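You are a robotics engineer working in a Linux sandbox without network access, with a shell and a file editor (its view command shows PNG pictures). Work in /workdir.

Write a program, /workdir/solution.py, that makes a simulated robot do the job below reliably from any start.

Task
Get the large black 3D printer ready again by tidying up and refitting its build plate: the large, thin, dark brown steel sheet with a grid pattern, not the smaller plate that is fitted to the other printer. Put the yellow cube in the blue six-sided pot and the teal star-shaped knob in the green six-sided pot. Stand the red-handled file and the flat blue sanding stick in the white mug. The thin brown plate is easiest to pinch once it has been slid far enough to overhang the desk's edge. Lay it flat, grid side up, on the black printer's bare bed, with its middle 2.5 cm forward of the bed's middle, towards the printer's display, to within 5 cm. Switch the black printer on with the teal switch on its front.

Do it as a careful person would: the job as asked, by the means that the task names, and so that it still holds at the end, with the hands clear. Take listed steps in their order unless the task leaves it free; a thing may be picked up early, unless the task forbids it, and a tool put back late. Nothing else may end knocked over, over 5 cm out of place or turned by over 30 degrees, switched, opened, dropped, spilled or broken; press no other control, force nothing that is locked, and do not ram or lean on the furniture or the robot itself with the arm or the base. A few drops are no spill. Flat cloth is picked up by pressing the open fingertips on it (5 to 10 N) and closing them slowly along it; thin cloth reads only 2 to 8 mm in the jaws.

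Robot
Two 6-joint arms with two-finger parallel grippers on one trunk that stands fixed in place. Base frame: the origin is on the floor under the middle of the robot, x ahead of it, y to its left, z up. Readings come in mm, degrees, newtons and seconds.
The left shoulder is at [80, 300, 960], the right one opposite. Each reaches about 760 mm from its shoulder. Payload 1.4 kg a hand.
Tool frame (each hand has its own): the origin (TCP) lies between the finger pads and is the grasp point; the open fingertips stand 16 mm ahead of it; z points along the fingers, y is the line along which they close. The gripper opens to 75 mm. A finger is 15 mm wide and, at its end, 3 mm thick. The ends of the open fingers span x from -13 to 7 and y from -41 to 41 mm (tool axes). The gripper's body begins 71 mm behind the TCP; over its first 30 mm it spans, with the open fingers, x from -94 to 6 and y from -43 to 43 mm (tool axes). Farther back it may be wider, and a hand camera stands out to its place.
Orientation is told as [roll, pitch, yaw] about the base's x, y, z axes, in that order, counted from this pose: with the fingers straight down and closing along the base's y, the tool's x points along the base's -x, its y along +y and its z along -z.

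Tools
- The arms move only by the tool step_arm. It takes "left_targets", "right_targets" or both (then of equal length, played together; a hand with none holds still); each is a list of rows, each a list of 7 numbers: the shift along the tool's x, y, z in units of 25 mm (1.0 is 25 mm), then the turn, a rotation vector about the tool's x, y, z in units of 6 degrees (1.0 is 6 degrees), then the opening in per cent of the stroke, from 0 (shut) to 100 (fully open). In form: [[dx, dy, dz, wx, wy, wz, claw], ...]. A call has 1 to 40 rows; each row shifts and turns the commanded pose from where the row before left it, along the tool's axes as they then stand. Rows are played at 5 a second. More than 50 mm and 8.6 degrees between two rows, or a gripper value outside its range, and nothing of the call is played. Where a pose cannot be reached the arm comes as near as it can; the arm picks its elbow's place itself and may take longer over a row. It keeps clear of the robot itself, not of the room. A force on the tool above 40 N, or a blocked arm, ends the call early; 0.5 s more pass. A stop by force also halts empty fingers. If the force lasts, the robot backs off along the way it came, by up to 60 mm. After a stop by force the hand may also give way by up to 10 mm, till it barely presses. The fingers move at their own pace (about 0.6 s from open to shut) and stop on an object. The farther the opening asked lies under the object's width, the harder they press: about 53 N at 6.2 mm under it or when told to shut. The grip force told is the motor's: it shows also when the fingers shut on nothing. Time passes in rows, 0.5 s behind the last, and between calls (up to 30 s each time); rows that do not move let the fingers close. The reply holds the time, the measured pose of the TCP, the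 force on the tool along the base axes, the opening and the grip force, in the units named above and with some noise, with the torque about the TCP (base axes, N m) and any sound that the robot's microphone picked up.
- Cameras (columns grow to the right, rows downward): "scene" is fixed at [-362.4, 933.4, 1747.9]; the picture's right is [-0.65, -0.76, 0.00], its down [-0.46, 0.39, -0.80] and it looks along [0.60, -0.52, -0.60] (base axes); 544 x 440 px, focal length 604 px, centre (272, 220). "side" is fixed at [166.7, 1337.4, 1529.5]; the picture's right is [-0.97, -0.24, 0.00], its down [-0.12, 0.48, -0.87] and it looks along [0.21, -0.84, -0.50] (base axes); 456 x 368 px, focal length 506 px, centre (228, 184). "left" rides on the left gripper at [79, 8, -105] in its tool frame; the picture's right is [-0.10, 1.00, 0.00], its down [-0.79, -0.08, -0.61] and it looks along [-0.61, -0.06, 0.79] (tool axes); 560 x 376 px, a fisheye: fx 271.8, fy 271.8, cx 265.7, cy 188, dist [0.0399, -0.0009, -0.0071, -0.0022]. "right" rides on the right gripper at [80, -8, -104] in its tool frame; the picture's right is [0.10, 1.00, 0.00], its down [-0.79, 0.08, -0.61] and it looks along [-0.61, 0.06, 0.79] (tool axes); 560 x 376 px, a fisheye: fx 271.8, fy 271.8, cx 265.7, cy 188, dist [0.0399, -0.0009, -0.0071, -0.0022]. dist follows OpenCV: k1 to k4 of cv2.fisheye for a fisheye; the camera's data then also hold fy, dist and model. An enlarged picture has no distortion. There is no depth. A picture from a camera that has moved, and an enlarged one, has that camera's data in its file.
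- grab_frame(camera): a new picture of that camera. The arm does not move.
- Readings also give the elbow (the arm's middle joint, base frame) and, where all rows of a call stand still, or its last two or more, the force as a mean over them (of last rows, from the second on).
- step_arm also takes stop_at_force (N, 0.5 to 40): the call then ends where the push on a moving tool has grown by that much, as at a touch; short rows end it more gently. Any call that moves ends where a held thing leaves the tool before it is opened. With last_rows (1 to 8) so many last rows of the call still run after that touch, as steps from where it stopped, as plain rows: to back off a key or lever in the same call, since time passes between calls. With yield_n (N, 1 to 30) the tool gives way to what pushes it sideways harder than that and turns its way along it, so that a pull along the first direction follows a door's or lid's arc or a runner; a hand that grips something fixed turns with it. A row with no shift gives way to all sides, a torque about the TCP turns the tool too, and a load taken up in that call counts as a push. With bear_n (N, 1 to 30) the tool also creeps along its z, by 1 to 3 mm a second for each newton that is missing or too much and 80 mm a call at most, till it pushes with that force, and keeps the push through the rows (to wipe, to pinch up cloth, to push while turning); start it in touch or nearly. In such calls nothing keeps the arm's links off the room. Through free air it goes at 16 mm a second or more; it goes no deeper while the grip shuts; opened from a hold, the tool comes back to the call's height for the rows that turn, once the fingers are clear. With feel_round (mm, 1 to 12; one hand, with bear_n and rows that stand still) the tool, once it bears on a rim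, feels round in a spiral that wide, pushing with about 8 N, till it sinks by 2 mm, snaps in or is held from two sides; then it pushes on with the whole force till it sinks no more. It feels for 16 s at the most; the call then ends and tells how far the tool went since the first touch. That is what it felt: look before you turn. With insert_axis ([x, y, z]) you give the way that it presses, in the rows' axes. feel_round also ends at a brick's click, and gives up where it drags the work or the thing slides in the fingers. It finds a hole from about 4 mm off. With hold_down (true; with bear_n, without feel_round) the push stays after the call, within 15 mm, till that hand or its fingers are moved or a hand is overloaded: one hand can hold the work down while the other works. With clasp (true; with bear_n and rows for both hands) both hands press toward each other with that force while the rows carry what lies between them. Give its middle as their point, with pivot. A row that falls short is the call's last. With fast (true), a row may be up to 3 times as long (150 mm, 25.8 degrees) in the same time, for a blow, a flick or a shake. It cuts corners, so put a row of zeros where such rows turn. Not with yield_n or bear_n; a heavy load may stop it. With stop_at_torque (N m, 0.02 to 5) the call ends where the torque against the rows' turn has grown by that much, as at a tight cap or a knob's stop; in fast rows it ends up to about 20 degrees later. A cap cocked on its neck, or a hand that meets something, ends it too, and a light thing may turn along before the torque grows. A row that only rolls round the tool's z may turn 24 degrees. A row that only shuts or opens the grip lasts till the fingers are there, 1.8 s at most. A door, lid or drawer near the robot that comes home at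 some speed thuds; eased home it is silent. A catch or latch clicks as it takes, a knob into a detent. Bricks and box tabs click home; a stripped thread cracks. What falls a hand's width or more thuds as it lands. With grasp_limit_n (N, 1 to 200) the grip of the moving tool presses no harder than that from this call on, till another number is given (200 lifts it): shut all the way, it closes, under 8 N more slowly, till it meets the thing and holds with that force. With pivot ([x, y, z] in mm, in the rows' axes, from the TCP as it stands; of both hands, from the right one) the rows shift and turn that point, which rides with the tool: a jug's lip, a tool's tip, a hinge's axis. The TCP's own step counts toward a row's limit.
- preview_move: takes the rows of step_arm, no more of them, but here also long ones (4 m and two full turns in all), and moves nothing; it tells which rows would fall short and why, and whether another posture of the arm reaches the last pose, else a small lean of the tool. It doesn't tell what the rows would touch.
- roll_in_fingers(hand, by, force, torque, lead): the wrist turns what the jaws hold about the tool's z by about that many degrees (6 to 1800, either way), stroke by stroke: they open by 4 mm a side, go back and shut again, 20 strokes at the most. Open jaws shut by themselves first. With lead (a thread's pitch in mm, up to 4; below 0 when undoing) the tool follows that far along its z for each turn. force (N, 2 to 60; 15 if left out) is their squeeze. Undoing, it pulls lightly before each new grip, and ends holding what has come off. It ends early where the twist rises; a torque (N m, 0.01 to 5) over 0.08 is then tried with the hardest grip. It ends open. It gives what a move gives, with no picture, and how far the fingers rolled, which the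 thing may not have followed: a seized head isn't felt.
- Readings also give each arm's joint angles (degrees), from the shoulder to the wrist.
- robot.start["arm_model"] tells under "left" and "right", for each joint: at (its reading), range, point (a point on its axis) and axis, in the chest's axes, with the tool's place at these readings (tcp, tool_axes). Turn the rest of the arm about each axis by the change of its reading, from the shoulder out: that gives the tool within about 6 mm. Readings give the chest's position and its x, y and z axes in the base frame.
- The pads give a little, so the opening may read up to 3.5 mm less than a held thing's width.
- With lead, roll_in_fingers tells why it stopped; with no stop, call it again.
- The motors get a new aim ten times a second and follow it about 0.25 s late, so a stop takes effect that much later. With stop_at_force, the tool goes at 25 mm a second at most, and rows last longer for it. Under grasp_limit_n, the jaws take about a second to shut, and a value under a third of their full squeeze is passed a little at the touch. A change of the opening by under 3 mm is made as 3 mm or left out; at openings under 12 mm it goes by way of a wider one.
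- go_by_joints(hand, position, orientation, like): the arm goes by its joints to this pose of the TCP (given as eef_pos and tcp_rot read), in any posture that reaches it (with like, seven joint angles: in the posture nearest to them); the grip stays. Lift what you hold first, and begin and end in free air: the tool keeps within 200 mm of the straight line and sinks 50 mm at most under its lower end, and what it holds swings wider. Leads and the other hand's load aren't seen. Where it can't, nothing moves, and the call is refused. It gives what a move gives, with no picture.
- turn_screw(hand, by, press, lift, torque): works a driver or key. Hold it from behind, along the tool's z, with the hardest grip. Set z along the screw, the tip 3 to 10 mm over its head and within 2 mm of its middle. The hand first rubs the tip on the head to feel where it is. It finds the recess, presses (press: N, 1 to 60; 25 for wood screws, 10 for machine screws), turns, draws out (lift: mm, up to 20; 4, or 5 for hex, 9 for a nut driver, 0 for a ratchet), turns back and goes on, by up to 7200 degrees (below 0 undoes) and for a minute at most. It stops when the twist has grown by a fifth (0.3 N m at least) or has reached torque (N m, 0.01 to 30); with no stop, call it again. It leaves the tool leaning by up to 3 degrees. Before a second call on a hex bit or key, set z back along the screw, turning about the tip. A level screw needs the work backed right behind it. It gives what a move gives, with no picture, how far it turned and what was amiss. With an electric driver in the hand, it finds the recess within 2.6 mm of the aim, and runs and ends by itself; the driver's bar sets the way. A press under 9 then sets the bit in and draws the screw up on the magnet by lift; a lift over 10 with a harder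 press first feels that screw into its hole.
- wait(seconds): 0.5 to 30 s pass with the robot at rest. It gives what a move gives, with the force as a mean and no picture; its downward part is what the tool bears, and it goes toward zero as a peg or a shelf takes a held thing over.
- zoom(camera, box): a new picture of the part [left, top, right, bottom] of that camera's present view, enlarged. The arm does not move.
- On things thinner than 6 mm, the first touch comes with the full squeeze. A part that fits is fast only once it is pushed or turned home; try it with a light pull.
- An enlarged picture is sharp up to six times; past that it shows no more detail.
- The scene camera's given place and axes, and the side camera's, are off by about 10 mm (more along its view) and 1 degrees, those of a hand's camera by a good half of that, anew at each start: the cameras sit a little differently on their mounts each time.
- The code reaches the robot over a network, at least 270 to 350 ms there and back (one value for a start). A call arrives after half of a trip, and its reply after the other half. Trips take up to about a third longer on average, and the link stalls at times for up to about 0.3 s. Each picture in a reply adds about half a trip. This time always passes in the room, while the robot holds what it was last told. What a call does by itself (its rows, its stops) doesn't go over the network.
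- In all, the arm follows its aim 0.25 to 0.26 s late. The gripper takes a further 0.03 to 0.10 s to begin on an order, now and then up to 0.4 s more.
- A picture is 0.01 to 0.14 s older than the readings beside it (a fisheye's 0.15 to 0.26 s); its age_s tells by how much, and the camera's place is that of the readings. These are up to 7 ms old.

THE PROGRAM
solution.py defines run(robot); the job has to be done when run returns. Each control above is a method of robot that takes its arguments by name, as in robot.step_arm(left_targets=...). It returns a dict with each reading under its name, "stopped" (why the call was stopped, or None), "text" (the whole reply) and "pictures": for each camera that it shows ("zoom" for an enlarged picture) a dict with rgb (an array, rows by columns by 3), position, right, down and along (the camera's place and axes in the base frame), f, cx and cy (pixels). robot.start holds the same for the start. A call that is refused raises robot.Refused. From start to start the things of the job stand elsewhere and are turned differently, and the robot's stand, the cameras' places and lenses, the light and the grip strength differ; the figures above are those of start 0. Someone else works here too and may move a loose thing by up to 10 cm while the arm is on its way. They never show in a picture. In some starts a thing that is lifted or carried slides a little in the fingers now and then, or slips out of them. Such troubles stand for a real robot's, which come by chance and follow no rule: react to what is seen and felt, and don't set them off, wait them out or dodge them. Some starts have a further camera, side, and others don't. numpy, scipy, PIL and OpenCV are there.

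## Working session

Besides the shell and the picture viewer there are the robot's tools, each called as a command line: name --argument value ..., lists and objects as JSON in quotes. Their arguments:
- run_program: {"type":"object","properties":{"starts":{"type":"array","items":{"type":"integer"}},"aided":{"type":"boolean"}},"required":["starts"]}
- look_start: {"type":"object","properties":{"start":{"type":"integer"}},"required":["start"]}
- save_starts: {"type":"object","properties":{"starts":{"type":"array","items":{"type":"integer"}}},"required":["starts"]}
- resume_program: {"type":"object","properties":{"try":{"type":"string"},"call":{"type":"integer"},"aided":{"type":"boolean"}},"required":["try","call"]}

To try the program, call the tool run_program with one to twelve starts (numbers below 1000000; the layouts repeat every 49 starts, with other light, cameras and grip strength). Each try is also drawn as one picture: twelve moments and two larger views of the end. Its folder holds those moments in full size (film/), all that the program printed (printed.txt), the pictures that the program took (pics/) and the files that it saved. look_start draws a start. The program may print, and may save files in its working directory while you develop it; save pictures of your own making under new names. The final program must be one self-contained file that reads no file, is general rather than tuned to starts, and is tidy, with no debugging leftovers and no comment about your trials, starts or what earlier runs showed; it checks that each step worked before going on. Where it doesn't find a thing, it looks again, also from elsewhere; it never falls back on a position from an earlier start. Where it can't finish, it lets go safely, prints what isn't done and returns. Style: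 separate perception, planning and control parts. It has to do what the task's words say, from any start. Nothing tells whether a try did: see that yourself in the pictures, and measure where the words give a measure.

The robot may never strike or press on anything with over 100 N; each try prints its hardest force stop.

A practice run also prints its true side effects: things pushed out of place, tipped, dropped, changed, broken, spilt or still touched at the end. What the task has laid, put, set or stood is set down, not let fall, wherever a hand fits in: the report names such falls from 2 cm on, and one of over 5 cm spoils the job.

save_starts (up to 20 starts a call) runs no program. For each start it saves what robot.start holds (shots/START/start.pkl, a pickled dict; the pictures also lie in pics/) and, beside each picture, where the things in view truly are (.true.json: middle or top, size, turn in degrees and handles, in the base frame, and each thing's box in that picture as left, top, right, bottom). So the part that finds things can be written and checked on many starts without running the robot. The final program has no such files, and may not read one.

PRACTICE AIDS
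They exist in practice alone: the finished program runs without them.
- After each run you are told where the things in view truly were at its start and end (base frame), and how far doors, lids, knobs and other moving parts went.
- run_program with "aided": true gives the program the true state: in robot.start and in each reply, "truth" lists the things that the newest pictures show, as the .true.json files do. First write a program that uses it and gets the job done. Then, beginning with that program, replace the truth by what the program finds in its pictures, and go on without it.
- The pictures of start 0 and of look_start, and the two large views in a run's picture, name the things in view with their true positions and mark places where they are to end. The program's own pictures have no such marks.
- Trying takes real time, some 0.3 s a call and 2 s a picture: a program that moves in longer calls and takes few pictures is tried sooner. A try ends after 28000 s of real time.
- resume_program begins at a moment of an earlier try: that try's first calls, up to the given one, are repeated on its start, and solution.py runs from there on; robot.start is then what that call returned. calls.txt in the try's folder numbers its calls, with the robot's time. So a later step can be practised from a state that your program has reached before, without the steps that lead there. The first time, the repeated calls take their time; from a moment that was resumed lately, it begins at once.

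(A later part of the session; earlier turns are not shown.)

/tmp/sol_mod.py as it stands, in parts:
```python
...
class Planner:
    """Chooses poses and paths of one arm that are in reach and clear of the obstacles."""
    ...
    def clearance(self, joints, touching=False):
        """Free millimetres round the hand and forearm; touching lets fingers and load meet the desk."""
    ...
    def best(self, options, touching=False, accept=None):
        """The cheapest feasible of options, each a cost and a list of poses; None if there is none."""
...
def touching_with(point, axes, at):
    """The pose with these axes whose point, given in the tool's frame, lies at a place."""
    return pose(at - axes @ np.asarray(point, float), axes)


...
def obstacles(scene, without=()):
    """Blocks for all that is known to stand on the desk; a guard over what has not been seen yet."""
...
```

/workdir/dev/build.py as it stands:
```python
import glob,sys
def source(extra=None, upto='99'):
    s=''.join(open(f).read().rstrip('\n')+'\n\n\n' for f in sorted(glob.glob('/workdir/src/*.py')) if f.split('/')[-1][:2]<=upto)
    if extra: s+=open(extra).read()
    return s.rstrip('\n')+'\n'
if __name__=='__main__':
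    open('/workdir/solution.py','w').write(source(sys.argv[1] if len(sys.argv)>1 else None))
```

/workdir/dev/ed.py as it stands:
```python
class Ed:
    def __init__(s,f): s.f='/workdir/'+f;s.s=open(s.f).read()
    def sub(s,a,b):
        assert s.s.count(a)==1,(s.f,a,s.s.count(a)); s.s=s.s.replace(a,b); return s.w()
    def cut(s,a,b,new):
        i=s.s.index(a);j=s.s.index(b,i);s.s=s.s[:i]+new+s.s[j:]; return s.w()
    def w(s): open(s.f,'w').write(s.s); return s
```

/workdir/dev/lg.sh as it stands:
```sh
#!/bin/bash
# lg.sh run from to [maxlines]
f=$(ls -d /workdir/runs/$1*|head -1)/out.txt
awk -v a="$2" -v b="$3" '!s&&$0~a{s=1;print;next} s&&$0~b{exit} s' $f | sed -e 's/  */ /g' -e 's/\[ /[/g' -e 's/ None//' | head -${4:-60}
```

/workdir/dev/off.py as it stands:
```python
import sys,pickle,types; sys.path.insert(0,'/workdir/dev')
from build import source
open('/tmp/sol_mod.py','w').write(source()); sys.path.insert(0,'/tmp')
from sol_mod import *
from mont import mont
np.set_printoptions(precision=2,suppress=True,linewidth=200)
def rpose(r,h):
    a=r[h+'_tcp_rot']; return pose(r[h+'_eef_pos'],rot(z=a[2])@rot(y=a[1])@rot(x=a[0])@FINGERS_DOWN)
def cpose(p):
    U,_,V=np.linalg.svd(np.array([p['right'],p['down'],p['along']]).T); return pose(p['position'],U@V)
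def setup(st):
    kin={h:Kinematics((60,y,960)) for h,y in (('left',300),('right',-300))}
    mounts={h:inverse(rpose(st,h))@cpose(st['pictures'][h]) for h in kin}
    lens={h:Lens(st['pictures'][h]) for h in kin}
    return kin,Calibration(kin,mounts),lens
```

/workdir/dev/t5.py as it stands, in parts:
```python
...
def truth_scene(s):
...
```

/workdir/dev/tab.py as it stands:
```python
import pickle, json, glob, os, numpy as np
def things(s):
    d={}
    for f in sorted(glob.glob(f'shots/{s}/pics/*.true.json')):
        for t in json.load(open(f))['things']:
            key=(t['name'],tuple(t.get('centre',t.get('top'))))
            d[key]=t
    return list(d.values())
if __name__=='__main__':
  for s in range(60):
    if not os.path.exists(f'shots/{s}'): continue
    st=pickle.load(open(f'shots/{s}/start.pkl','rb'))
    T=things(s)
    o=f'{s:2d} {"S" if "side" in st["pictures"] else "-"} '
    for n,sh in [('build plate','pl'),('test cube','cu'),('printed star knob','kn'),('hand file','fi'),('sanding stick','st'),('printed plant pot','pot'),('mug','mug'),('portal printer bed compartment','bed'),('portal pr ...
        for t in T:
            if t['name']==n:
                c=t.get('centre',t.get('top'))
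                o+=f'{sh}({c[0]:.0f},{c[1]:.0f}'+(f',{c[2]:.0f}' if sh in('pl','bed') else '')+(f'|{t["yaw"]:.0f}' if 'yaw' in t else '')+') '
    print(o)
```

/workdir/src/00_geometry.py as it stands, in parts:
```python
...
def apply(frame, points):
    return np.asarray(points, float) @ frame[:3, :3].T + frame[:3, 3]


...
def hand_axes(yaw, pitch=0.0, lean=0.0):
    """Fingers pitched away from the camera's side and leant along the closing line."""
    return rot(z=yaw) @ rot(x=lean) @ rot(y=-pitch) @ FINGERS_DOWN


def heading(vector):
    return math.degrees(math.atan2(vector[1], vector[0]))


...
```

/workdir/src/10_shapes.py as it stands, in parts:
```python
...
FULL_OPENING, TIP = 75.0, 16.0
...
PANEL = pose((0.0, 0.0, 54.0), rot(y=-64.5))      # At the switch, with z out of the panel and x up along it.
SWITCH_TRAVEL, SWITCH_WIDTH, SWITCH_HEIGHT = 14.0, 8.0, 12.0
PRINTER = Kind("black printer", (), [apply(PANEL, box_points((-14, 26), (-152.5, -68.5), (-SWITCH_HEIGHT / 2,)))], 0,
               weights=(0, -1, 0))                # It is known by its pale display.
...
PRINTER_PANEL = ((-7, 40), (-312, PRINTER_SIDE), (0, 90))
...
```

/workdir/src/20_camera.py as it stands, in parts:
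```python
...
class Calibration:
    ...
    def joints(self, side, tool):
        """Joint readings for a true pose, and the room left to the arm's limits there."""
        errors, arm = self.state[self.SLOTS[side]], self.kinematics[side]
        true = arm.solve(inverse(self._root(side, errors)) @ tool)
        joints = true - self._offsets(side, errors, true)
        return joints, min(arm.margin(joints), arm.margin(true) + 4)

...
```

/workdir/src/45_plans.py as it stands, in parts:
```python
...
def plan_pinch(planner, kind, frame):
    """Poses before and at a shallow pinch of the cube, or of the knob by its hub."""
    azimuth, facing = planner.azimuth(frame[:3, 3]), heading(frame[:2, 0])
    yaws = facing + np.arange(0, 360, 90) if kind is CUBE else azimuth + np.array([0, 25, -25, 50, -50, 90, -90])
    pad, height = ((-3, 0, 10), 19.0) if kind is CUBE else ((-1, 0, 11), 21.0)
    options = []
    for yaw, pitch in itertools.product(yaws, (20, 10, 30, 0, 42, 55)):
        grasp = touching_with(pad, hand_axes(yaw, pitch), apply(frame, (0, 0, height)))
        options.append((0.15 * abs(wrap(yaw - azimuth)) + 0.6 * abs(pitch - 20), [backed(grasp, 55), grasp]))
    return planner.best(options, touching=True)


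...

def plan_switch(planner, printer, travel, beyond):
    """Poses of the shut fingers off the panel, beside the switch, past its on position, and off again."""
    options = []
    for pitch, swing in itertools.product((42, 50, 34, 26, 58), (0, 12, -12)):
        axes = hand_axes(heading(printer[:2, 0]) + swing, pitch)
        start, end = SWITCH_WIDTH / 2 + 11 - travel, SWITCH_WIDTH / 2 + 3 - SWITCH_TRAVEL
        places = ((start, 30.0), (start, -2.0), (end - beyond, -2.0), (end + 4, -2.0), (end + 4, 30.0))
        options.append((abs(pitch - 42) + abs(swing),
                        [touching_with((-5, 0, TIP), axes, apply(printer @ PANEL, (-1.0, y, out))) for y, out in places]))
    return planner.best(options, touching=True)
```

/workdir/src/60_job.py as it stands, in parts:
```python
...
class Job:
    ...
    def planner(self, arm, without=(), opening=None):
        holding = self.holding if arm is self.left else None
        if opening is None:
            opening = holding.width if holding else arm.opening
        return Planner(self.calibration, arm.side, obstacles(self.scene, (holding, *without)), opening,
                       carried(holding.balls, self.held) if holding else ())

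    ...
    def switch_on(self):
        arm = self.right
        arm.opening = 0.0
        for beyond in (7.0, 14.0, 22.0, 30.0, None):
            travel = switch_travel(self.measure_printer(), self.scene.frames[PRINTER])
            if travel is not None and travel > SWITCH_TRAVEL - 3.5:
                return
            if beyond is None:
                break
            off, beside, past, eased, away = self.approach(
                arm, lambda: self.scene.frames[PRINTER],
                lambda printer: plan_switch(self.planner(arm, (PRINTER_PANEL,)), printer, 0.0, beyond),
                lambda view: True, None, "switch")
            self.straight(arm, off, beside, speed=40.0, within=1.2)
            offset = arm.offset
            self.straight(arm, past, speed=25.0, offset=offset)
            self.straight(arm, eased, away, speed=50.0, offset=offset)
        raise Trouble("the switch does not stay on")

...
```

```bash
cd /workdir; cat > /tmp/a.py <<'EOF'
import sys; sys.path.insert(0,'/workdir/dev')
from t5 import *
import collections
print(collections.Counter(tuple(truth_scene(s)[1].frames[PRINTER][:2,3]) for s in range(49)))
cal,sc=truth_scene(19);pr=sc.frames[PRINTER];print(pr[:3,3])
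P=Planner(cal,'right',obstacles(sc,(PRINTER_PANEL,)),0)
for pitch in (10,18,26,34,42,50,60):
  for swing in (0,25,-25,45,-45):
    axes=hand_axes(swing,pitch);o=[]
    for y,out in ((15,30),(15,-2),(-15,-2)):
        T=touching_with((-5,0,TIP),axes,apply(pr@PANEL,(-1,y,out)));q,m=cal.joints('right',T);o.append('m%d c%d'%(m,P.clearance(q,True)))
    print(pitch,swing,o,q.round())
EOF
python3 /tmp/a.py
```

```text
Counter({(np.float64(455.0), np.float64(-158.0)): 12, (np.float64(405.0), np.float64(-158.0)): 10, (np.float64(455.0), np.float64(-208.0)): 5, (np.float64(405.0), np.float64(-308.0)): 4, (np.float64(455.0), np.float64(-108.0)): 3, (np.float64(505.0), np.float64(-158.0)): 3, (np.float64(405.0), np.float64(-208.0)): 3, (np.float64(455.0), np.float64(-358.0)): 2, (np.float64(505.0), np.float64(-108.0)): 2, (np.float64(505.0), np.float64(-208.0)): 2, (np.float64(455.0), np.float64(-258.0)): 2, (np.float64(355.0), np.float64(-358.0)): 1})
[ 355. -358.  740.]
10 0 ['m43 c28', 'm49 c10', 'm50 c10'] [-14.  18. 124.  28.   2. -13.]
10 25 ['m43 c37', 'm49 c10', 'm50 c10'] [-13.  19. 124.  29.   6. -38.]
10 -25 ['m43 c37', 'm49 c10', 'm50 c10'] [-14.  18. 124.  27.  -2.  11.]
10 45 ['m44 c44', 'm49 c12', 'm51 c12'] [-13.  19. 124.  32.   8. -57.]
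10 -45 ['m43 c44', 'm49 c12', 'm50 c12'] [-15.  19. 124.  29.  -5.  30.]
18 0 ['m34 c11', 'm40 c17', 'm41 c17'] [-15.  13. 133.  17.   5. -14.]
18 25 ['m36 c23', 'm41 c16', 'm43 c16'] [-16.  14. 131.  21.  12. -40.]
18 -25 ['m35 c23', 'm40 c16', 'm41 c16'] [-13.  13. 133.  16.  -4.  11.]
18 45 ['m39 c47', 'm44 c18', 'm46 c18'] [-17.  16. 128.  27.  16. -61.]
18 -45 ['m36 c47', 'm42 c18', 'm43 c18'] [-12.  13. 132.  19. -10.  32.]
26 0 ['m26 c0', 'm31 c24', 'm33 c24'] [-16.   8. 142.   5.   7. -15.]
26 25 ['m29 c12', 'm34 c23', 'm37 c23'] [-20.  10. 138.  13.  18. -42.]
26 -25 ['m26 c12', 'm31 c23', 'm32 c23'] [-12.   8. 142.   5.  -6.  12.]
26 45 ['m34 c39', 'm39 c23', 'm42 c23'] [-22.  14. 132.  23.  24. -64.]
26 -45 ['m30 c39', 'm35 c23', 'm35 c23'] [ -9.   9. 139.  10. -15.  33.]
34 0 ['m18 c-8', 'm22 c20', 'm24 c20'] [-18.   4. 150.  -7.  10. -15.]
34 25 ['m23 c4', 'm27 c29', 'm31 c29'] [-24.   8. 144.   4.  25. -43.]
34 -25 ['m18 c4', 'm23 c29', 'm24 c29'] [-11.   4. 151.  -8.  -8.  12.]
34 45 ['m31 c32', 'm35 c28', 'm39 c28'] [-26.  14. 135.  19.  32. -68.]
34 -45 ['m23 c32', 'm29 c28', 'm28 c28'] [ -6.   7. 147.  -1. -21.  34.]
42 0 ['m9 c-14', 'm14 c14', 'm16 c14'] [-20.   3. 158. -22.  13. -15.]
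42 25 ['m17 c0', 'm21 c28', 'm25 c28'] [-28.   8. 150.  -6.  32. -44.]
42 -25 ['m11 c0', 'm15 c28', 'm16 c28'] [ -9.   3. 159. -23. -11.  12.]
42 45 ['m28 c28', 'm32 c32', 'm37 c32'] [-31.  15. 138.  15.  40. -71.]
42 -45 ['m18 c28', 'm23 c32', 'm21 c32'] [ -2.   6. 153. -12. -27.  35.]
50 0 ['m1 c-14', 'm6 c16', 'm9 c16'] [-22.   6. 166. -39.  17. -14.]
50 25 ['m11 c-2', 'm15 c29', 'm20 c29'] [-32.   9. 155. -17.  40. -45.]
50 -25 ['m3 c-2', 'm8 c29', 'm8 c29'] [ -7.   6. 166. -41. -13.  12.]
50 45 ['m26 c26', 'm29 c33', 'm35 c33'] [-36.  17. 139.  13.  49. -75.]
50 -45 ['m12 c26', 'm17 c33', 'm15 c33'] [  2.   8. 159. -26. -34.  35.]
60 0 ['m-7 c-32', 'm0 c-5', 'm1 c5'] [-25.  19. 173. -70.  21. -13.]
60 25 ['m5 c7', 'm9 c15', 'm15 c15'] [-38.  15. 160. -34.  50. -44.]
60 -25 ['m-4 c-24', 'm1 c4', 'm0 c2'] [ -5.  20. 174. -72. -17.  10.]
60 45 ['m25 c28', 'm27 c15', 'm28 c15'] [-41.  22. 140.  11.  60. -81.]
60 -45 ['m7 c26', 'm12 c15', 'm9 c15'] [  7.  16. 165. -48. -43.  33.]
```

```bash
cd /workdir; python3 - <<'EOF'
import sys; sys.path.insert(0,'/workdir/dev')
from ed import Ed
e=Ed('src/45_plans.py')
e.cut('    for pitch, swing in itertools.product((42, 50','    return planner.best(options, touching=True)','''    start, end = SWITCH_WIDTH / 2 + 11, SWITCH_WIDTH / 2 + 3 - SWITCH_TRAVEL
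    places = ((12, start, 24), (-1, start, -2), (-1, end - beyond, -2), (-1, end + 4, -2), (12, end + 4, 24))
    for pitch, swing in itertools.product((42, 50, 34, 26, 18), (0, 12, -12, 25, -25)):
        axes = hand_axes(heading(printer[:2, 0]) + swing, pitch)
        options.append((0.6 * abs(pitch - 42) + abs(swing),
                        [touching_with((-5, 0, TIP), axes, apply(printer @ PANEL, place)) for place in places]))
''')
e.sub('def plan_switch(planner, printer, travel, beyond)','def plan_switch(planner, printer, beyond)')
Ed('src/60_job.py').sub('printer, 0.0, beyond)','printer, beyond)')
Ed('dev/t5.py').sub('pr,0,8)','pr,8)')
EOF
python3 dev/t5.py | awk -F'|' '{print $3}' | cut -d' ' -f2 | sort | uniq -c; python3 dev/build.py dev/dbg.py
cat > dev/sm.py <<'EOF'
# summary of runs: in-hand slips, moved things, troubles, weak finds
import sys,glob,re,numpy as np
for d in sorted(sum((glob.glob('/workdir/runs/%s*'%a) for a in sys.argv[1:]),[]),key=lambda d:(d.split('/')[-1][:3],int(d.split('start')[-1]))):
    L=open(d+'/out.txt').read().splitlines();out=[];last=None;ctx=''
    for l in L:
        t=l.split()[0]
        m=re.search(r'#\d+ +(pick|put_in_pot|stand_in_mug|hand_over|carry_plate|seat_plate|switch_on|survey)(.*)',l)
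        if m: ctx=m.group(1)+m.group(2)
        if m and m.group(1)=='pick': last=None
        m=re.search(r'\| d \[(.*?)\](.*?)(err|q|$)',l)
        if m and 'grip' not in l:
            dd=np.array(m.group(1).split(),float);tl=re.search(r'tilt (\d+)/(\d+)',l);tl=int(tl.group(2))-int(tl.group(1)) if tl else 0
            if last is not None and (np.abs(dd-last[0]).max()>5.5 or abs(tl-last[1])>3): out.append('%s slip %s d%s tilt%+d'%(t,ctx,np.round(dd-last[0]),tl-last[1]))
            last=dd,tl
        if re.search(r'STOP|hidden False|inside False|Traceback|fingers False',l) or re.search(r'#\d+ +! ',l): 
            s=' '.join(l.split()[2:])[:110]
            if not out or s not in out[-1]: out.append(t+' '+s)
        if 'TRUTH' in l and not re.search('switch',l):
            n=' '.join(l.split()[3:])
            if not((ctx.split()[0] in('put_in_pot','stand_in_mug') and re.search('cube|knob|file|stick',n)) or (ctx in('hand_over','carry_plate','seat_plate') and 'build plate' in n)): out.append(t+' '+ctx+': '+re.sub(r'\.0| None','',n))
    print(d.split('/')[-1],L[-1].split()[0]);[print('   ',o) for o in out[:14]]
EOF
```

```text
      1 0/18
     48 0/42
```

run_program --starts '[5,6,7,10,12,19]' --aided true

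```text
start 5: the program ran to its end; ended at 253 s after 135 calls; force stops 0; side effects: none; picture: runs/013_start5/film.png
truly, at the start (base frame, mm): test cube middle [555.0, 351.0, 754.0], turned -90.0 degrees; printed plant pot middle [436.0, 563.0, 768.0], turned 44.0 degrees; printed star knob middle [555.0, 281.0, 753.0], turned -90.0 degrees; printed plant pot middle [551.0, 481.0, 768.0], turned -156.0 degrees; hand file middle [435.0, 296.0, 747.0], turned -90.0 degrees; mug middle [711.0, 385.0, 787.0], turned 41.0 degrees; sanding stick middle [490.0, 301.0, 745.0], turned -90.0 degrees; build plate middle [488.0, 271.0, 746.0], turned -90.0 degrees; portal printer bed compartment top [728.0, -290.0, 885.0], turned -90.0 degrees; portal printer power switch middle [455.0, -158.0, 794.0], slid to 0.0 (shut 0.0, open 14.0); portal printer print button middle [461.0, -345.0, 796.0], slid to -0.0 (shut 0.0, open 3.0); portal printer heat button middle [461.0, -385.0, 796.0], slid to -0.0 (shut 0.0, open 3.0); portal printer level button middle [461.0, -425.0, 796.0], slid to -0.0 (shut 0.0, open 3.0); portal printer bed middle [740.0, -290.0, 875.0], slid to -70.0 (shut -70.0, open 90.0); desk light power switch middle [371.0, 893.0, 694.0], slid to 14.0 (shut 0.0, open 14.0); filament spool middle [525.0, -668.0, 858.0], turned -172.0 degrees
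truly, at the end (base frame, mm): test cube middle [438.0, 566.0, 756.0], turned -56.0 degrees; printed plant pot middle [436.0, 565.0, 768.0], turned 45.0 degrees; printed star knob middle [549.0, 481.0, 756.0], turned -68.0 degrees; printed plant pot middle [550.0, 481.0, 768.0], turned -157.0 degrees; hand file middle [685.0, 367.0, 815.0], turned 41.0 degrees; mug middle [711.0, 385.0, 787.0], turned 41.0 degrees; sanding stick middle [686.0, 386.0, 817.0], turned 61.0 degrees; build plate middle [703.0, -289.0, 891.0], turned -90.0 degrees; portal printer bed compartment top [728.0, -290.0, 885.0], turned -90.0 degrees; portal printer level button middle [461.0, -425.0, 796.0], slid to -0.0 (shut 0.0, open 3.0); filament spool middle [525.0, -668.0, 858.0], turned -172.0 degrees; portal printer heat button middle [461.0, -385.0, 796.0], slid to -0.0 (shut 0.0, open 3.0); spool stand front roller middle [471.0, -676.0, 762.0], turned to 0.4 degrees (shut 0.0, open 360.0); portal printer print button middle [461.0, -345.0, 796.0], slid to -0.0 (shut 0.0, open 3.0); spool stand middle [525.0, -668.0, 760.0], turned -82.0 degrees
truly, parts that move: portal printer power switch slides from 0 (shut) to 14 (open) mm: 0 at the start, 0 to 14 on the way, 14 at the end; portal printer print button slides from 0 (shut) to 3 (open) mm: -0 at the start, -0 to -0 on the way, -0 at the end; portal printer heat button slides from 0 (shut) to 3 (open) mm: -0 at the start, -0 to -0 on the way, -0 at the end; portal printer level button slides from 0 (shut) to 3 (open) mm: -0 at the start, -0 to -0 on the way, -0 at the end; portal printer bed slides from -70 (shut) to 90 (open) mm: -70 at the start, -70 to -69.8 on the way, -69.8 at the end; desk light power switch slides from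 0 (shut) to 14 (open) mm: 14 at the start, 14 to 14 on the way, 14 at the end; portal printer gantry slides from 0 (shut) to 250 (open) mm: 250 at the start, 250 to 250 on the way, 250 at the end; portal printer print head slides from -135 (shut) to 135 (open) mm: 130 at the start, 130 to 130 on the way, 130 at the end
All done.
time 252.8

start 6: the program ran to its end; ended at 257 s after 139 calls; force stops 0; side effects: none; picture: runs/013_start6/film.png
truly, at the start (base frame, mm): test cube middle [605.0, 222.0, 754.0], turned -90.0 degrees; printed plant pot middle [480.0, 347.0, 768.0], turned -75.0 degrees; printed star knob middle [605.0, 152.0, 753.0], turned -90.0 degrees; printed plant pot middle [548.0, 472.0, 768.0], turned 130.0 degrees; hand file middle [485.0, 167.0, 747.0], turned -90.0 degrees; mug middle [727.0, 446.0, 787.0], turned 7.0 degrees; sanding stick middle [540.0, 172.0, 745.0], turned -90.0 degrees; build plate middle [538.0, 142.0, 746.0], turned -90.0 degrees; portal printer bed compartment top [778.0, -340.0, 885.0], turned -90.0 degrees; portal printer power switch middle [505.0, -208.0, 794.0], slid to 0.0 (shut 0.0, open 14.0); portal printer print button middle [511.0, -395.0, 796.0], slid to -0.0 (shut 0.0, open 3.0); portal printer heat button middle [511.0, -435.0, 796.0], slid to -0.0 (shut 0.0, open 3.0); portal printer level button middle [511.0, -475.0, 796.0], slid to -0.0 (shut 0.0, open 3.0); middle desk unit top drawer middle [628.0, 182.0, 627.0], slid to 0.0 (shut 0.0, open 400.0); portal printer bed middle [790.0, -340.0, 875.0], slid to -70.0 (shut -70.0, open 90.0); left desk unit top drawer middle [628.0, 550.0, 627.0], slid to 0.0 (shut 0.0, open 400.0)
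truly, at the end (base frame, mm): test cube middle [647.0, 549.0, 752.0], turned -9.0 degrees; printed plant pot middle [490.0, 318.0, 768.0], turned -69.0 degrees; printed star knob middle [548.0, 472.0, 756.0], turned -47.0 degrees; printed plant pot middle [548.0, 472.0, 768.0], turned 130.0 degrees; hand file middle [720.0, 436.0, 815.0], turned 128.0 degrees; mug middle [727.0, 446.0, 787.0], turned 7.0 degrees; sanding stick middle [695.0, 433.0, 817.0], turned -170.0 degrees; build plate middle [538.0, 142.0, 746.0], turned -90.0 degrees; portal printer bed compartment top [778.0, -340.0, 885.0], turned -90.0 degrees; portal printer power switch middle [505.0, -222.0, 794.0], slid to 14.0 (shut 0.0, open 14.0); portal printer level button middle [511.0, -475.0, 796.0], slid to -0.0 (shut 0.0, open 3.0); portal printer heat button middle [511.0, -435.0, 796.0], slid to -0.0 (shut 0.0, open 3.0); portal printer print button middle [511.0, -395.0, 796.0], slid to -0.0 (shut 0.0, open 3.0); filament spool middle [575.0, -718.0, 858.0], turned -172.0 degrees; spool stand front roller middle [521.0, -726.0, 762.0], turned to 0.4 degrees (shut 0.0, open 360.0); spool stand middle [575.0, -718.0, 760.0], turned -82.0 degrees
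truly, parts that move: portal printer power switch slides from 0 (shut) to 14 (open) mm: 0 at the start, 0 to 14 on the way, 14 at the end; portal printer print button slides from 0 (shut) to 3 (open) mm: -0 at the start, -0 to -0 on the way, -0 at the end; portal printer heat button slides from 0 (shut) to 3 (open) mm: -0 at the start, -0 to -0 on the way, -0 at the end; portal printer level button slides from 0 (shut) to 3 (open) mm: -0 at the start, -0 to -0 on the way, -0 at the end; middle desk unit top drawer slides from 0 (shut) to 400 (open) mm: 0 at the start, 0 to 0 on the way, 0 at the end; portal printer bed slides from -70 (shut) to 90 (open) mm: -70 at the start, -70 to -70 on the way, -70 at the end; left desk unit top drawer slides from 0 (shut) to 400 (open) mm: 0 at the start, 0 to 0 on the way, 0 at the end; portal printer gantry slides from 0 (shut) to 250 (open) mm: 250 at the start, 250 to 250 on the way, 250 at the end
Trouble: the yellow cube is not to be seen.
Trouble: the yellow cube is not to be seen.
Not done: the yellow cube is not in the blue pot; the plate is not in its place on the bed.
time 256.1

start 7: the program ran to its end; ended at 263 s after 140 calls; force stops 0; side effects: none; picture: runs/013_start7/film.png
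truly, at the start (base frame, mm): test cube middle [555.0, 336.0, 754.0], turned -90.0 degrees; printed plant pot middle [398.0, 598.0, 768.0], turned -114.0 degrees; printed star knob middle [555.0, 266.0, 753.0], turned -90.0 degrees; printed plant pot middle [561.0, 478.0, 768.0], turned 92.0 degrees; hand file middle [435.0, 281.0, 747.0], turned -90.0 degrees; mug middle [744.0, 442.0, 787.0], turned 23.0 degrees; sanding stick middle [490.0, 286.0, 745.0], turned -90.0 degrees; build plate middle [488.0, 256.0, 746.0], turned -90.0 degrees; portal printer bed compartment top [728.0, -340.0, 885.0], turned -90.0 degrees; portal printer power switch middle [455.0, -208.0, 794.0], slid to 0.0 (shut 0.0, open 14.0); portal printer print button middle [461.0, -395.0, 796.0], slid to -0.0 (shut 0.0, open 3.0); portal printer heat button middle [461.0, -435.0, 796.0], slid to -0.0 (shut 0.0, open 3.0); portal printer level button middle [461.0, -475.0, 796.0], slid to -0.0 (shut 0.0, open 3.0); desk light power switch middle [371.0, 843.0, 694.0], slid to 14.0 (shut 0.0, open 14.0); portal printer bed middle [740.0, -340.0, 875.0], slid to -70.0 (shut -70.0, open 90.0); portal printer gantry middle [668.0, -357.0, 1195.0], slid to 250.0 (shut 0.0, open 250.0)
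truly, at the end (base frame, mm): test cube middle [400.0, 603.0, 756.0], turned -50.0 degrees; printed plant pot middle [398.0, 602.0, 768.0], turned -114.0 degrees; printed star knob middle [561.0, 477.0, 756.0], turned -67.0 degrees; printed plant pot middle [561.0, 478.0, 768.0], turned 92.0 degrees; hand file middle [718.0, 422.0, 814.0], turned 65.0 degrees; mug middle [738.0, 443.0, 787.0], turned 30.0 degrees; sanding stick middle [741.0, 422.0, 817.0], turned -167.0 degrees; build plate middle [706.0, -340.0, 891.0], turned -90.0 degrees; portal printer bed compartment top [728.0, -340.0, 885.0], turned -90.0 degrees; portal printer power switch middle [455.0, -222.0, 794.0], slid to 14.0 (shut 0.0, open 14.0); portal printer level button middle [461.0, -475.0, 796.0], slid to -0.0 (shut 0.0, open 3.0); portal printer heat button middle [461.0, -435.0, 796.0], slid to -0.0 (shut 0.0, open 3.0); portal printer print button middle [461.0, -395.0, 796.0], slid to -0.0 (shut 0.0, open 3.0); filament spool middle [525.0, -718.0, 858.0], turned -172.0 degrees; spool stand middle [525.0, -718.0, 760.0], turned -82.0 degrees; portal printer print head middle [649.0, -470.0, 1198.0], slid to 130.0 (shut -135.0, open 135.0)
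truly, parts that move: portal printer power switch slides from 0 (shut) to 14 (open) mm: 0 at the start, 0 to 14 on the way, 14 at the end; portal printer print button slides from 0 (shut) to 3 (open) mm: -0 at the start, -0 to -0 on the way, -0 at the end; portal printer heat button slides from 0 (shut) to 3 (open) mm: -0 at the start, -0 to -0 on the way, -0 at the end; portal printer level button slides from 0 (shut) to 3 (open) mm: -0 at the start, -0 to -0 on the way, -0 at the end; desk light power switch slides from 0 (shut) to 14 (open) mm: 14 at the start, 14 to 14 on the way, 14 at the end; portal printer bed slides from -70 (shut) to 90 (open) mm: -70 at the start, -70 to -70 on the way, -70 at the end; portal printer gantry slides from 0 (shut) to 250 (open) mm: 250 at the start, 250 to 250 on the way, 250 at the end; portal printer print head slides from -135 (shut) to 135 (open) mm: 130 at the start, 130 to 130 on the way, 130 at the end
All done.
time 262.5

start 10: the program ran to its end; ended at 296 s after 150 calls; force stops 0; side effects: none; picture: runs/013_start10/film.png
truly, at the start (base frame, mm): test cube middle [605.0, 368.0, 754.0], turned -90.0 degrees; printed plant pot middle [538.0, 496.0, 768.0], turned 78.0 degrees; printed star knob middle [605.0, 298.0, 753.0], turned -90.0 degrees; printed plant pot middle [537.0, 613.0, 768.0], turned 43.0 degrees; hand file middle [485.0, 313.0, 747.0], turned -90.0 degrees; mug middle [739.0, 566.0, 787.0], turned -5.0 degrees; sanding stick middle [540.0, 318.0, 745.0], turned -90.0 degrees; build plate middle [538.0, 288.0, 746.0], turned -90.0 degrees; portal printer bed compartment top [778.0, -290.0, 885.0], turned -90.0 degrees; portal printer power switch middle [505.0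, -158.0, 794.0], slid to 0.0 (shut 0.0, open 14.0); portal printer print button middle [511.0, -345.0, 796.0], slid to -0.0 (shut 0.0, open 3.0); portal printer heat button middle [511.0, -385.0, 796.0], slid to -0.0 (shut 0.0, open 3.0); portal printer level button middle [511.0, -425.0, 796.0], slid to -0.0 (shut 0.0, open 3.0); portal printer bed middle [790.0, -290.0, 875.0], slid to -70.0 (shut -70.0, open 90.0); desk light power switch middle [421.0, 893.0, 694.0], slid to 14.0 (shut 0.0, open 14.0); filament spool middle [575.0, -668.0, 858.0], turned -172.0 degrees
truly, at the end (base frame, mm): test cube middle [541.0, 497.0, 756.0], turned -62.0 degrees; printed plant pot middle [540.0, 495.0, 768.0], turned 78.0 degrees; printed star knob middle [535.0, 612.0, 756.0], turned -48.0 degrees; printed plant pot middle [535.0, 613.0, 768.0], turned 43.0 degrees; hand file middle [709.0, 557.0, 815.0], turned 73.0 degrees; mug middle [739.0, 566.0, 787.0], turned -5.0 degrees; sanding stick middle [704.0, 580.0, 817.0], turned -172.0 degrees; build plate middle [745.0, -285.0, 893.0], turned -89.0 degrees; portal printer bed compartment top [778.0, -290.0, 885.0], turned -90.0 degrees; portal printer power switch middle [505.0, -172.0, 794.0], slid to 14.0 (shut 0.0, open 14.0); portal printer level button middle [511.0, -425.0, 796.0], slid to -0.0 (shut 0.0, open 3.0); portal printer heat button middle [511.0, -385.0, 796.0], slid to -0.0 (shut 0.0, open 3.0); filament spool middle [575.0, -668.0, 858.0], turned -172.0 degrees; portal printer print button middle [511.0, -345.0, 796.0], slid to -0.0 (shut 0.0, open 3.0); spool stand front roller middle [521.0, -676.0, 762.0], turned to 0.4 degrees (shut 0.0, open 360.0); spool stand middle [575.0, -668.0, 760.0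], turned -82.0 degrees
truly, parts that move: portal printer power switch slides from 0 (shut) to 14 (open) mm: 0 at the start, 0 to 14 on the way, 14 at the end; portal printer print button slides from 0 (shut) to 3 (open) mm: -0 at the start, -0 to -0 on the way, -0 at the end; portal printer heat button slides from 0 (shut) to 3 (open) mm: -0 at the start, -0 to -0 on the way, -0 at the end; portal printer level button slides from 0 (shut) to 3 (open) mm: -0 at the start, -0 to -0 on the way, -0 at the end; portal printer bed slides from -70 (shut) to 90 (open) mm: -70 at the start, -70 to -70 on the way, -70 at the end; desk light power switch slides from 0 (shut) to 14 (open) mm: 14 at the start, 14 to 14 on the way, 14 at the end; portal printer gantry slides from 0 (shut) to 250 (open) mm: 250 at the start, 250 to 250 on the way, 250 at the end; portal printer print head slides from -135 (shut) to 135 (open) mm: 130 at the start, 130 to 130 on the way, 130 at the end
All done.
time 295.1

start 12: the program ran to its end; ended at 300 s after 160 calls; force stops 0; side effects: none; picture: runs/013_start12/film.png
truly, at the start (base frame, mm): test cube middle [586.0, 110.0, 754.0], turned -90.0 degrees; printed plant pot middle [413.0, 360.0, 768.0], turned -18.0 degrees; printed star knob middle [586.0, 40.0, 753.0], turned -90.0 degrees; printed plant pot middle [563.0, 280.0, 768.0], turned -128.0 degrees; hand file middle [466.0, 55.0, 747.0], turned -90.0 degrees; mug middle [798.0, 212.0, 787.0], turned -156.0 degrees; sanding stick middle [521.0, 60.0, 745.0], turned -90.0 degrees; build plate middle [519.0, 30.0, 746.0], turned -90.0 degrees; portal printer bed compartment top [728.0, -390.0, 885.0], turned -90.0 degrees; portal printer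 power switch middle [455.0, -258.0, 794.0], slid to 0.0 (shut 0.0, open 14.0); portal printer print button middle [461.0, -445.0, 796.0], slid to -0.0 (shut 0.0, open 3.0); portal printer heat button middle [461.0, -485.0, 796.0], slid to -0.0 (shut 0.0, open 3.0); portal printer level button middle [461.0, -525.0, 796.0], slid to -0.0 (shut 0.0, open 3.0); middle desk unit top drawer middle [578.0, 132.0, 627.0], slid to 0.0 (shut 0.0, open 400.0); portal printer bed middle [740.0, -390.0, 875.0], slid to -70.0 (shut -70.0, open 90.0); left desk unit top drawer middle [578.0, 500.0, 627.0], slid to 0.0 (shut 0.0, open 400.0)
truly, at the end (base frame, mm): test cube middle [414.0, 362.0, 756.0], turned -66.0 degrees; printed plant pot middle [416.0, 359.0, 768.0], turned -19.0 degrees; printed star knob middle [563.0, 280.0, 756.0], turned -65.0 degrees; printed plant pot middle [563.0, 280.0, 768.0], turned -128.0 degrees; hand file middle [812.0, 232.0, 817.0], turned -81.0 degrees; mug middle [798.0, 212.0, 787.0], turned -156.0 degrees; sanding stick middle [799.0, 231.0, 817.0], turned 8.0 degrees; build plate middle [702.0, -390.0, 891.0], turned -91.0 degrees; portal printer bed compartment top [728.0, -390.0, 885.0], turned -90.0 degrees; portal printer power switch middle [455.0, -272.0, 794.0], slid to 13.6 (shut 0.0, open 14.0); portal printer level button middle [461.0, -525.0, 796.0], slid to -0.0 (shut 0.0, open 3.0); portal printer heat button middle [461.0, -485.0, 796.0], slid to -0.0 (shut 0.0, open 3.0); portal printer print button middle [461.0, -445.0, 796.0], slid to -0.0 (shut 0.0, open 3.0); filament spool middle [525.0, -768.0, 858.0], turned -172.0 degrees; spool stand middle [525.0, -768.0, 760.0], turned -82.0 degrees
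truly, parts that move: portal printer power switch slides from 0 (shut) to 14 (open) mm: 0 at the start, 0 to 13.6 on the way, 13.6 at the end; portal printer print button slides from 0 (shut) to 3 (open) mm: -0 at the start, -0 to -0 on the way, -0 at the end; portal printer heat button slides from 0 (shut) to 3 (open) mm: -0 at the start, -0 to -0 on the way, -0 at the end; portal printer level button slides from 0 (shut) to 3 (open) mm: -0 at the start, -0 to -0 on the way, -0 at the end; middle desk unit top drawer slides from 0 (shut) to 400 (open) mm: 0 at the start, 0 to 0 on the way, 0 at the end; portal printer bed slides from -70 (shut) to 90 (open) mm: -70 at the start, -70 to -70 on the way, -70 at the end; left desk unit top drawer slides from 0 (shut) to 400 (open) mm: 0 at the start, 0 to 0 on the way, 0 at the end; portal printer gantry slides from 0 (shut) to 250 (open) mm: 250 at the start, 250 to 250 on the way, 250 at the end
Trouble: the left arm was stopped: stopped in row 5 (left hand): the held thing left the tool; the commanded pose is now the measured one.
Trouble: the right arm was stopped: stopped in row 9 (right hand): the held thing left the tool; the commanded pose is now the measured one.
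All done.
time 299.3

start 19: the program ran to its end; ended at 482 s after 272 calls; force stops 0; side effects: none; picture: runs/013_start19/film.png
truly, at the start (base frame, mm): test cube middle [455.0, 181.0, 754.0], turned -90.0 degrees; printed plant pot middle [432.0, 307.0, 768.0], turned 80.0 degrees; printed star knob middle [455.0, 111.0, 753.0], turned -90.0 degrees; printed plant pot middle [465.0, 433.0, 768.0], turned -80.0 degrees; hand file middle [335.0, 126.0, 747.0], turned -90.0 degrees; mug middle [638.0, 427.0, 787.0], turned 22.0 degrees; sanding stick middle [390.0, 131.0, 745.0], turned -90.0 degrees; build plate middle [388.0, 101.0, 746.0], turned -90.0 degrees; portal printer bed compartment top [628.0, -490.0, 885.0], turned -90.0 degrees; portal printer power switch middle [355.0, -358.0, 794.0], slid to 0.0 (shut 0.0, open 14.0); portal printer print button middle [361.0, -545.0, 796.0], slid to -0.0 (shut 0.0, open 3.0); left desk unit top drawer middle [478.0, 400.0, 627.0], slid to 0.0 (shut 0.0, open 400.0); portal printer heat button middle [361.0, -585.0, 796.0], slid to -0.0 (shut 0.0, open 3.0); portal printer bed middle [640.0, -490.0, 875.0], slid to -70.0 (shut -70.0, open 90.0); portal printer level button middle [361.0, -625.0, 796.0], slid to -0.0 (shut 0.0, open 3.0); middle desk unit top drawer middle [478.0, 32.0, 627.0], slid to 0.0 (shut 0.0, open 400.0)
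truly, at the end (base frame, mm): test cube middle [436.0, 309.0, 756.0], turned -94.0 degrees; printed plant pot middle [434.0, 308.0, 768.0], turned 74.0 degrees; printed star knob middle [465.0, 432.0, 756.0], turned -52.0 degrees; printed plant pot middle [465.0, 433.0, 768.0], turned -81.0 degrees; hand file middle [612.0, 409.0, 815.0], turned 68.0 degrees; mug middle [638.0, 427.0, 787.0], turned 22.0 degrees; sanding stick middle [633.0, 403.0, 817.0], turned -71.0 degrees; build plate middle [388.0, 101.0, 746.0], turned -90.0 degrees; portal printer bed compartment top [628.0, -490.0, 885.0], turned -90.0 degrees; portal printer power switch middle [355.0, -358.0, 794.0], slid to 0.0 (shut 0.0, open 14.0); portal printer print button middle [361.0, -545.0, 796.0], slid to -0.0 (shut 0.0, open 3.0); portal printer heat button middle [361.0, -585.0, 796.0], slid to -0.0 (shut 0.0, open 3.0); portal printer level button middle [361.0, -625.0, 796.0], slid to -0.0 (shut 0.0, open 3.0); portal printer print head middle [549.0, -620.0, 1198.0], slid to 130.0 (shut -135.0, open 135.0); portal printer gantry middle [568.0, -507.0, 1195.0], slid to 250.0 (shut 0.0, open 250.0); filament spool middle [425.0, -868.0, 858.0], turned -172.0 degrees
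truly, parts that move: portal printer power switch slides from 0 (shut) to 14 (open) mm: 0 at the start, 0 to 0 on the way, 0 at the end; portal printer print button slides from 0 (shut) to 3 (open) mm: -0 at the start, -0 to -0 on the way, -0 at the end; left desk unit top drawer slides from 0 (shut) to 400 (open) mm: 0 at the start, 0 to 0 on the way, 0 at the end; portal printer heat button slides from 0 (shut) to 3 (open) mm: -0 at the start, -0 to -0 on the way, -0 at the end; portal printer bed slides from -70 (shut) to 90 (open) mm: -70 at the start, -70 to -70 on the way, -70 at the end; portal printer level button slides from 0 (shut) to 3 (open) mm: -0 at the start, -0 to -0 on the way, -0 at the end; middle desk unit top drawer slides from 0 (shut) to 400 (open) mm: 0 at the start, 0 to 0 on the way, 0 at the end; portal printer gantry slides from 0 (shut) to 250 (open) mm: 250 at the start, 250 to 250 on the way, 250 at the end
Trouble: the file is not to be seen.
Trouble: the white mug is not to be seen.
Trouble: the sanding stick is not to be seen.
Trouble: the sanding stick is not to be seen.
Trouble: the switch does not stay on.
Trouble: the switch does not stay on.
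Not done: the file is not in the white mug; the sanding stick is not in the white mug; the plate is not in its place on the bed; the printer is not switched on.
time 481.6
```

```bash
cd /workdir; python3 dev/sm.py 013; dev/lg.sh 013_start6 "pick yellow" "pick teal" 40
```

```text
013_start5 252.8
    52.4 put_in_pot yellow cube: printed plant pot6 [436, 565, 768] 45 0 [740, 796]
    72.0 put_in_pot teal knob: printed plant pot-20 [549, 481, 768] -157 0 [740, 796]
    132.1 slip stand_in_mug sanding stick d[-2. -7. -2.] tilt+0
    230.5 seat_plate: portal printer bed [740, -290, 875] -69.8
013_start6 256.1
    61.9 inside False
    91.7 ! the yellow cube is not to be seen
    95.9 inside False
    125.4 ! the yellow cube is not to be seen
    160.3 pick file: printed plant pot-8 [494, 316, 769] -67 3 [739, 799]
    162.8 pick file: printed plant pot-9 [490, 318, 768] -69 0 [740, 796]
    162.8 pick file: hand file [490, 166, 747] -91 0 [741, 753]
    201.0 pick sanding stick: sanding stick [537, 172, 745] -91 2 [741, 750]
013_start7 262.5
    43.6 pick yellow cube: test cube [556, 338, 754] -90 0 [741, 766]
    53.7 put_in_pot yellow cube: printed plant pot-14 [398, 602, 768] -114 0 [740, 796]
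    100.3 slip stand_in_mug file d[-4.  7. -1.] tilt+0
    156.7 stand_in_mug sanding stick: mug [741, 440, 789] 27 3 [739, 840]
    158.9 stand_in_mug sanding stick: mug [738, 443, 787] 30 0 [740, 835]
013_start10 295.1
    63.5 put_in_pot yellow cube: printed plant pot10 [540, 495, 768] 78 0 [740, 796]
    70.9 pick teal knob: printed star knob [594, 239, 753] -92 0 [741, 765]
    70.9 pick teal knob: printed star knob [592, 231, 753] -91 0 [741, 765]
    90.0 put_in_pot teal knob: printed plant pot5 [535, 613, 768] 43 0 [740, 796]
013_start12 299.3
    44.5 pick yellow cube: test cube [587, 112, 757] -90 1 [744, 770]
    61.7 put_in_pot yellow cube: printed plant pot-2 [414, 359, 832] -19 1 [803, 860]
    64.1 put_in_pot yellow cube: printed plant pot-2 [416, 359, 768] -19 0 [740, 796]
    64.1 STOP stopped in row 5 (left hand): the held thing left the tool; the commanded pose is now the measured one
    64.1 ! the left arm was stopped: stopped in row 5 (left hand): the held thing left the tool; the commanded pose is 
    233.9 STOP stopped in row 9 (right hand): the held thing left the tool; the commanded pose is now the measured one
    233.9 ! the right arm was stopped: stopped in row 9 (right hand): the held thing left the tool; the commanded pose i
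013_start19 481.6
    97.5 pick file: hand file [340, 126, 747] -90 1 [741, 754]
    134.2 inside False
    165.7 ! the file is not to be seen
    196.5 ! the white mug is not to be seen
    217.4 slip stand_in_mug sanding stick d[-6. -5. -3.] tilt-2
    263.1 inside False
    295.6 ! the sanding stick is not to be seen
    309.0 inside False
    341.6 ! the sanding stick is not to be seen
    408.6 ! the switch does not stay on
 31.1 #17 pick yellow cube
 36.4 #18 tr l [584 221 821] F [2 -1 2] w 46.8 q [-9 57 56 48 5 -6]
 36.4 #19 look 7 plate True [553. 136. -0.3]
 36.4 #19 find yellow cube 1.00 [608.1 215.9 741. ] -0
 42.4 #22 st l [596 216 760] F [6 0 -1] w 46.8 err [-5.8 0.3 -8.7] 1.0
 43.8 #23 grip (0,) l [596 215 760] F [4 0 0] w 24.1
 46.1 #24 st l [581 217 814] F [13 -1 -2] w 24.1 | d [-1.6 6.7 -0.4] foot 795.0 err [-2.4 1.4 -6. ] 0.5
 46.1 #24 put_in_pot yellow cube
 48.6 #25 tr l [477 344 844] F [-2 -1 2] w 24.1 | d [-3.2 3.3 0.4] foot 824.0 q [6 35 90 42 2 2]
 48.6 #26 look 8 plate True [552.9 136.4 -0.4]
 48.6 #26 find blue pot 0.87 [485.1 342. 739.9] 15
 52.0 #27 st l [480 342 777] F [0 0 1] w 24.1 | d [-2.6 5.4 0.4] foot 756.0 err [-0.6 0.8 0.7] 0.3
 57.8 #28 grip (31.0,) l [481 342 778] F [2 0 3] w 25.8 | d [-6.1 5.4 -13.8] foot 744.0
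 60.0 #29 TRUTH test cube [485.0, 348.0, 817.0] -85.0 1 [804.0, 829.0]
 60.0 #29 st l [480 341 839] F [0 0 -4] w 26.4 err [-0.6 -1. -3.9] 0.6
 60.0 #29 locate blue pot
 61.9 #30 TRUTH test cube [490.0, 344.0, 880.0] -85.0 15 [864.0, 895.0]
 61.9 #30 tr l [491 337 903] F [-4 -1 -1] w 24.0 q [5 51 49 81 2 1]
 61.9 #31 look 9 plate True [553. 136.1 -0.4]
 61.9 #31 find blue pot 0.86 [497.2 311.8 740. ] 23
 61.9 #31 inside False
 61.9 #31 locate yellow cube
 64.8 #32 TRUTH test cube [582.0, 219.0, 864.0] -99.0 2 [851.0, 877.0]
 64.8 #32 tr l [577 213 885] F [-9 2 -2] w 24.0 q [-10 63 31 72 1 1]
 64.8 #33 look 10 plate True [552.9 135.8 -0.5]
 67.8 #34 TRUTH test cube [508.0, 167.0, 935.0] -63.0 10 [920.0, 950.0]
 67.8 #34 tr l [500 155 955] F [2 -1 0] w 24.0 q [-21 35 65 64 19 -43]
 67.8 #35 look 11 plate True [553. 135.7 -0.5]
 71.5 #36 TRUTH test cube [553.0, 251.0, 923.0] -129.0 2 [910.0, 937.0]
 71.5 #36 tr l [549 251 944] F [-14 1 -3] w 24.0 q [-6 53 36 79 -7 34]
 71.5 #37 look 12 plate True [553.2 135.6 -0.5]
 74.8 #38 TRUTH test cube [369.0, 321.0, 958.0] -86.0 7 [944.0, 973.0]
 74.8 #38 tr l [367 317 981] F [3 0 2] w 24.0 q [3 11 92 71 2 0]
 74.8 #39 look 13 plate True [553.2 135.6 -0.5]
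 77.9 #40 TRUTH test cube [555.0, 325.0, 930.0] -87.0 11 [915.0, 945.0]
 77.9 #40 tr l [547 317 949] F [-9 0 -2] w 24.0 q [2 36 65 55 2 1]
 77.9 #41 look 14 plate True [553.3 135.6 -0.5]
 81.3 #42 TRUTH test cube [373.0, 125.0, 958.0] -118.0 7 [944.0, 972.0]
 81.3 #42 tr l [369 124 981] F [7 -4 2] w 24.0 q [-29 22 77 74 1 1]
 81.3 #43 look 15 plate True [553. 135.6 -0.5]
```

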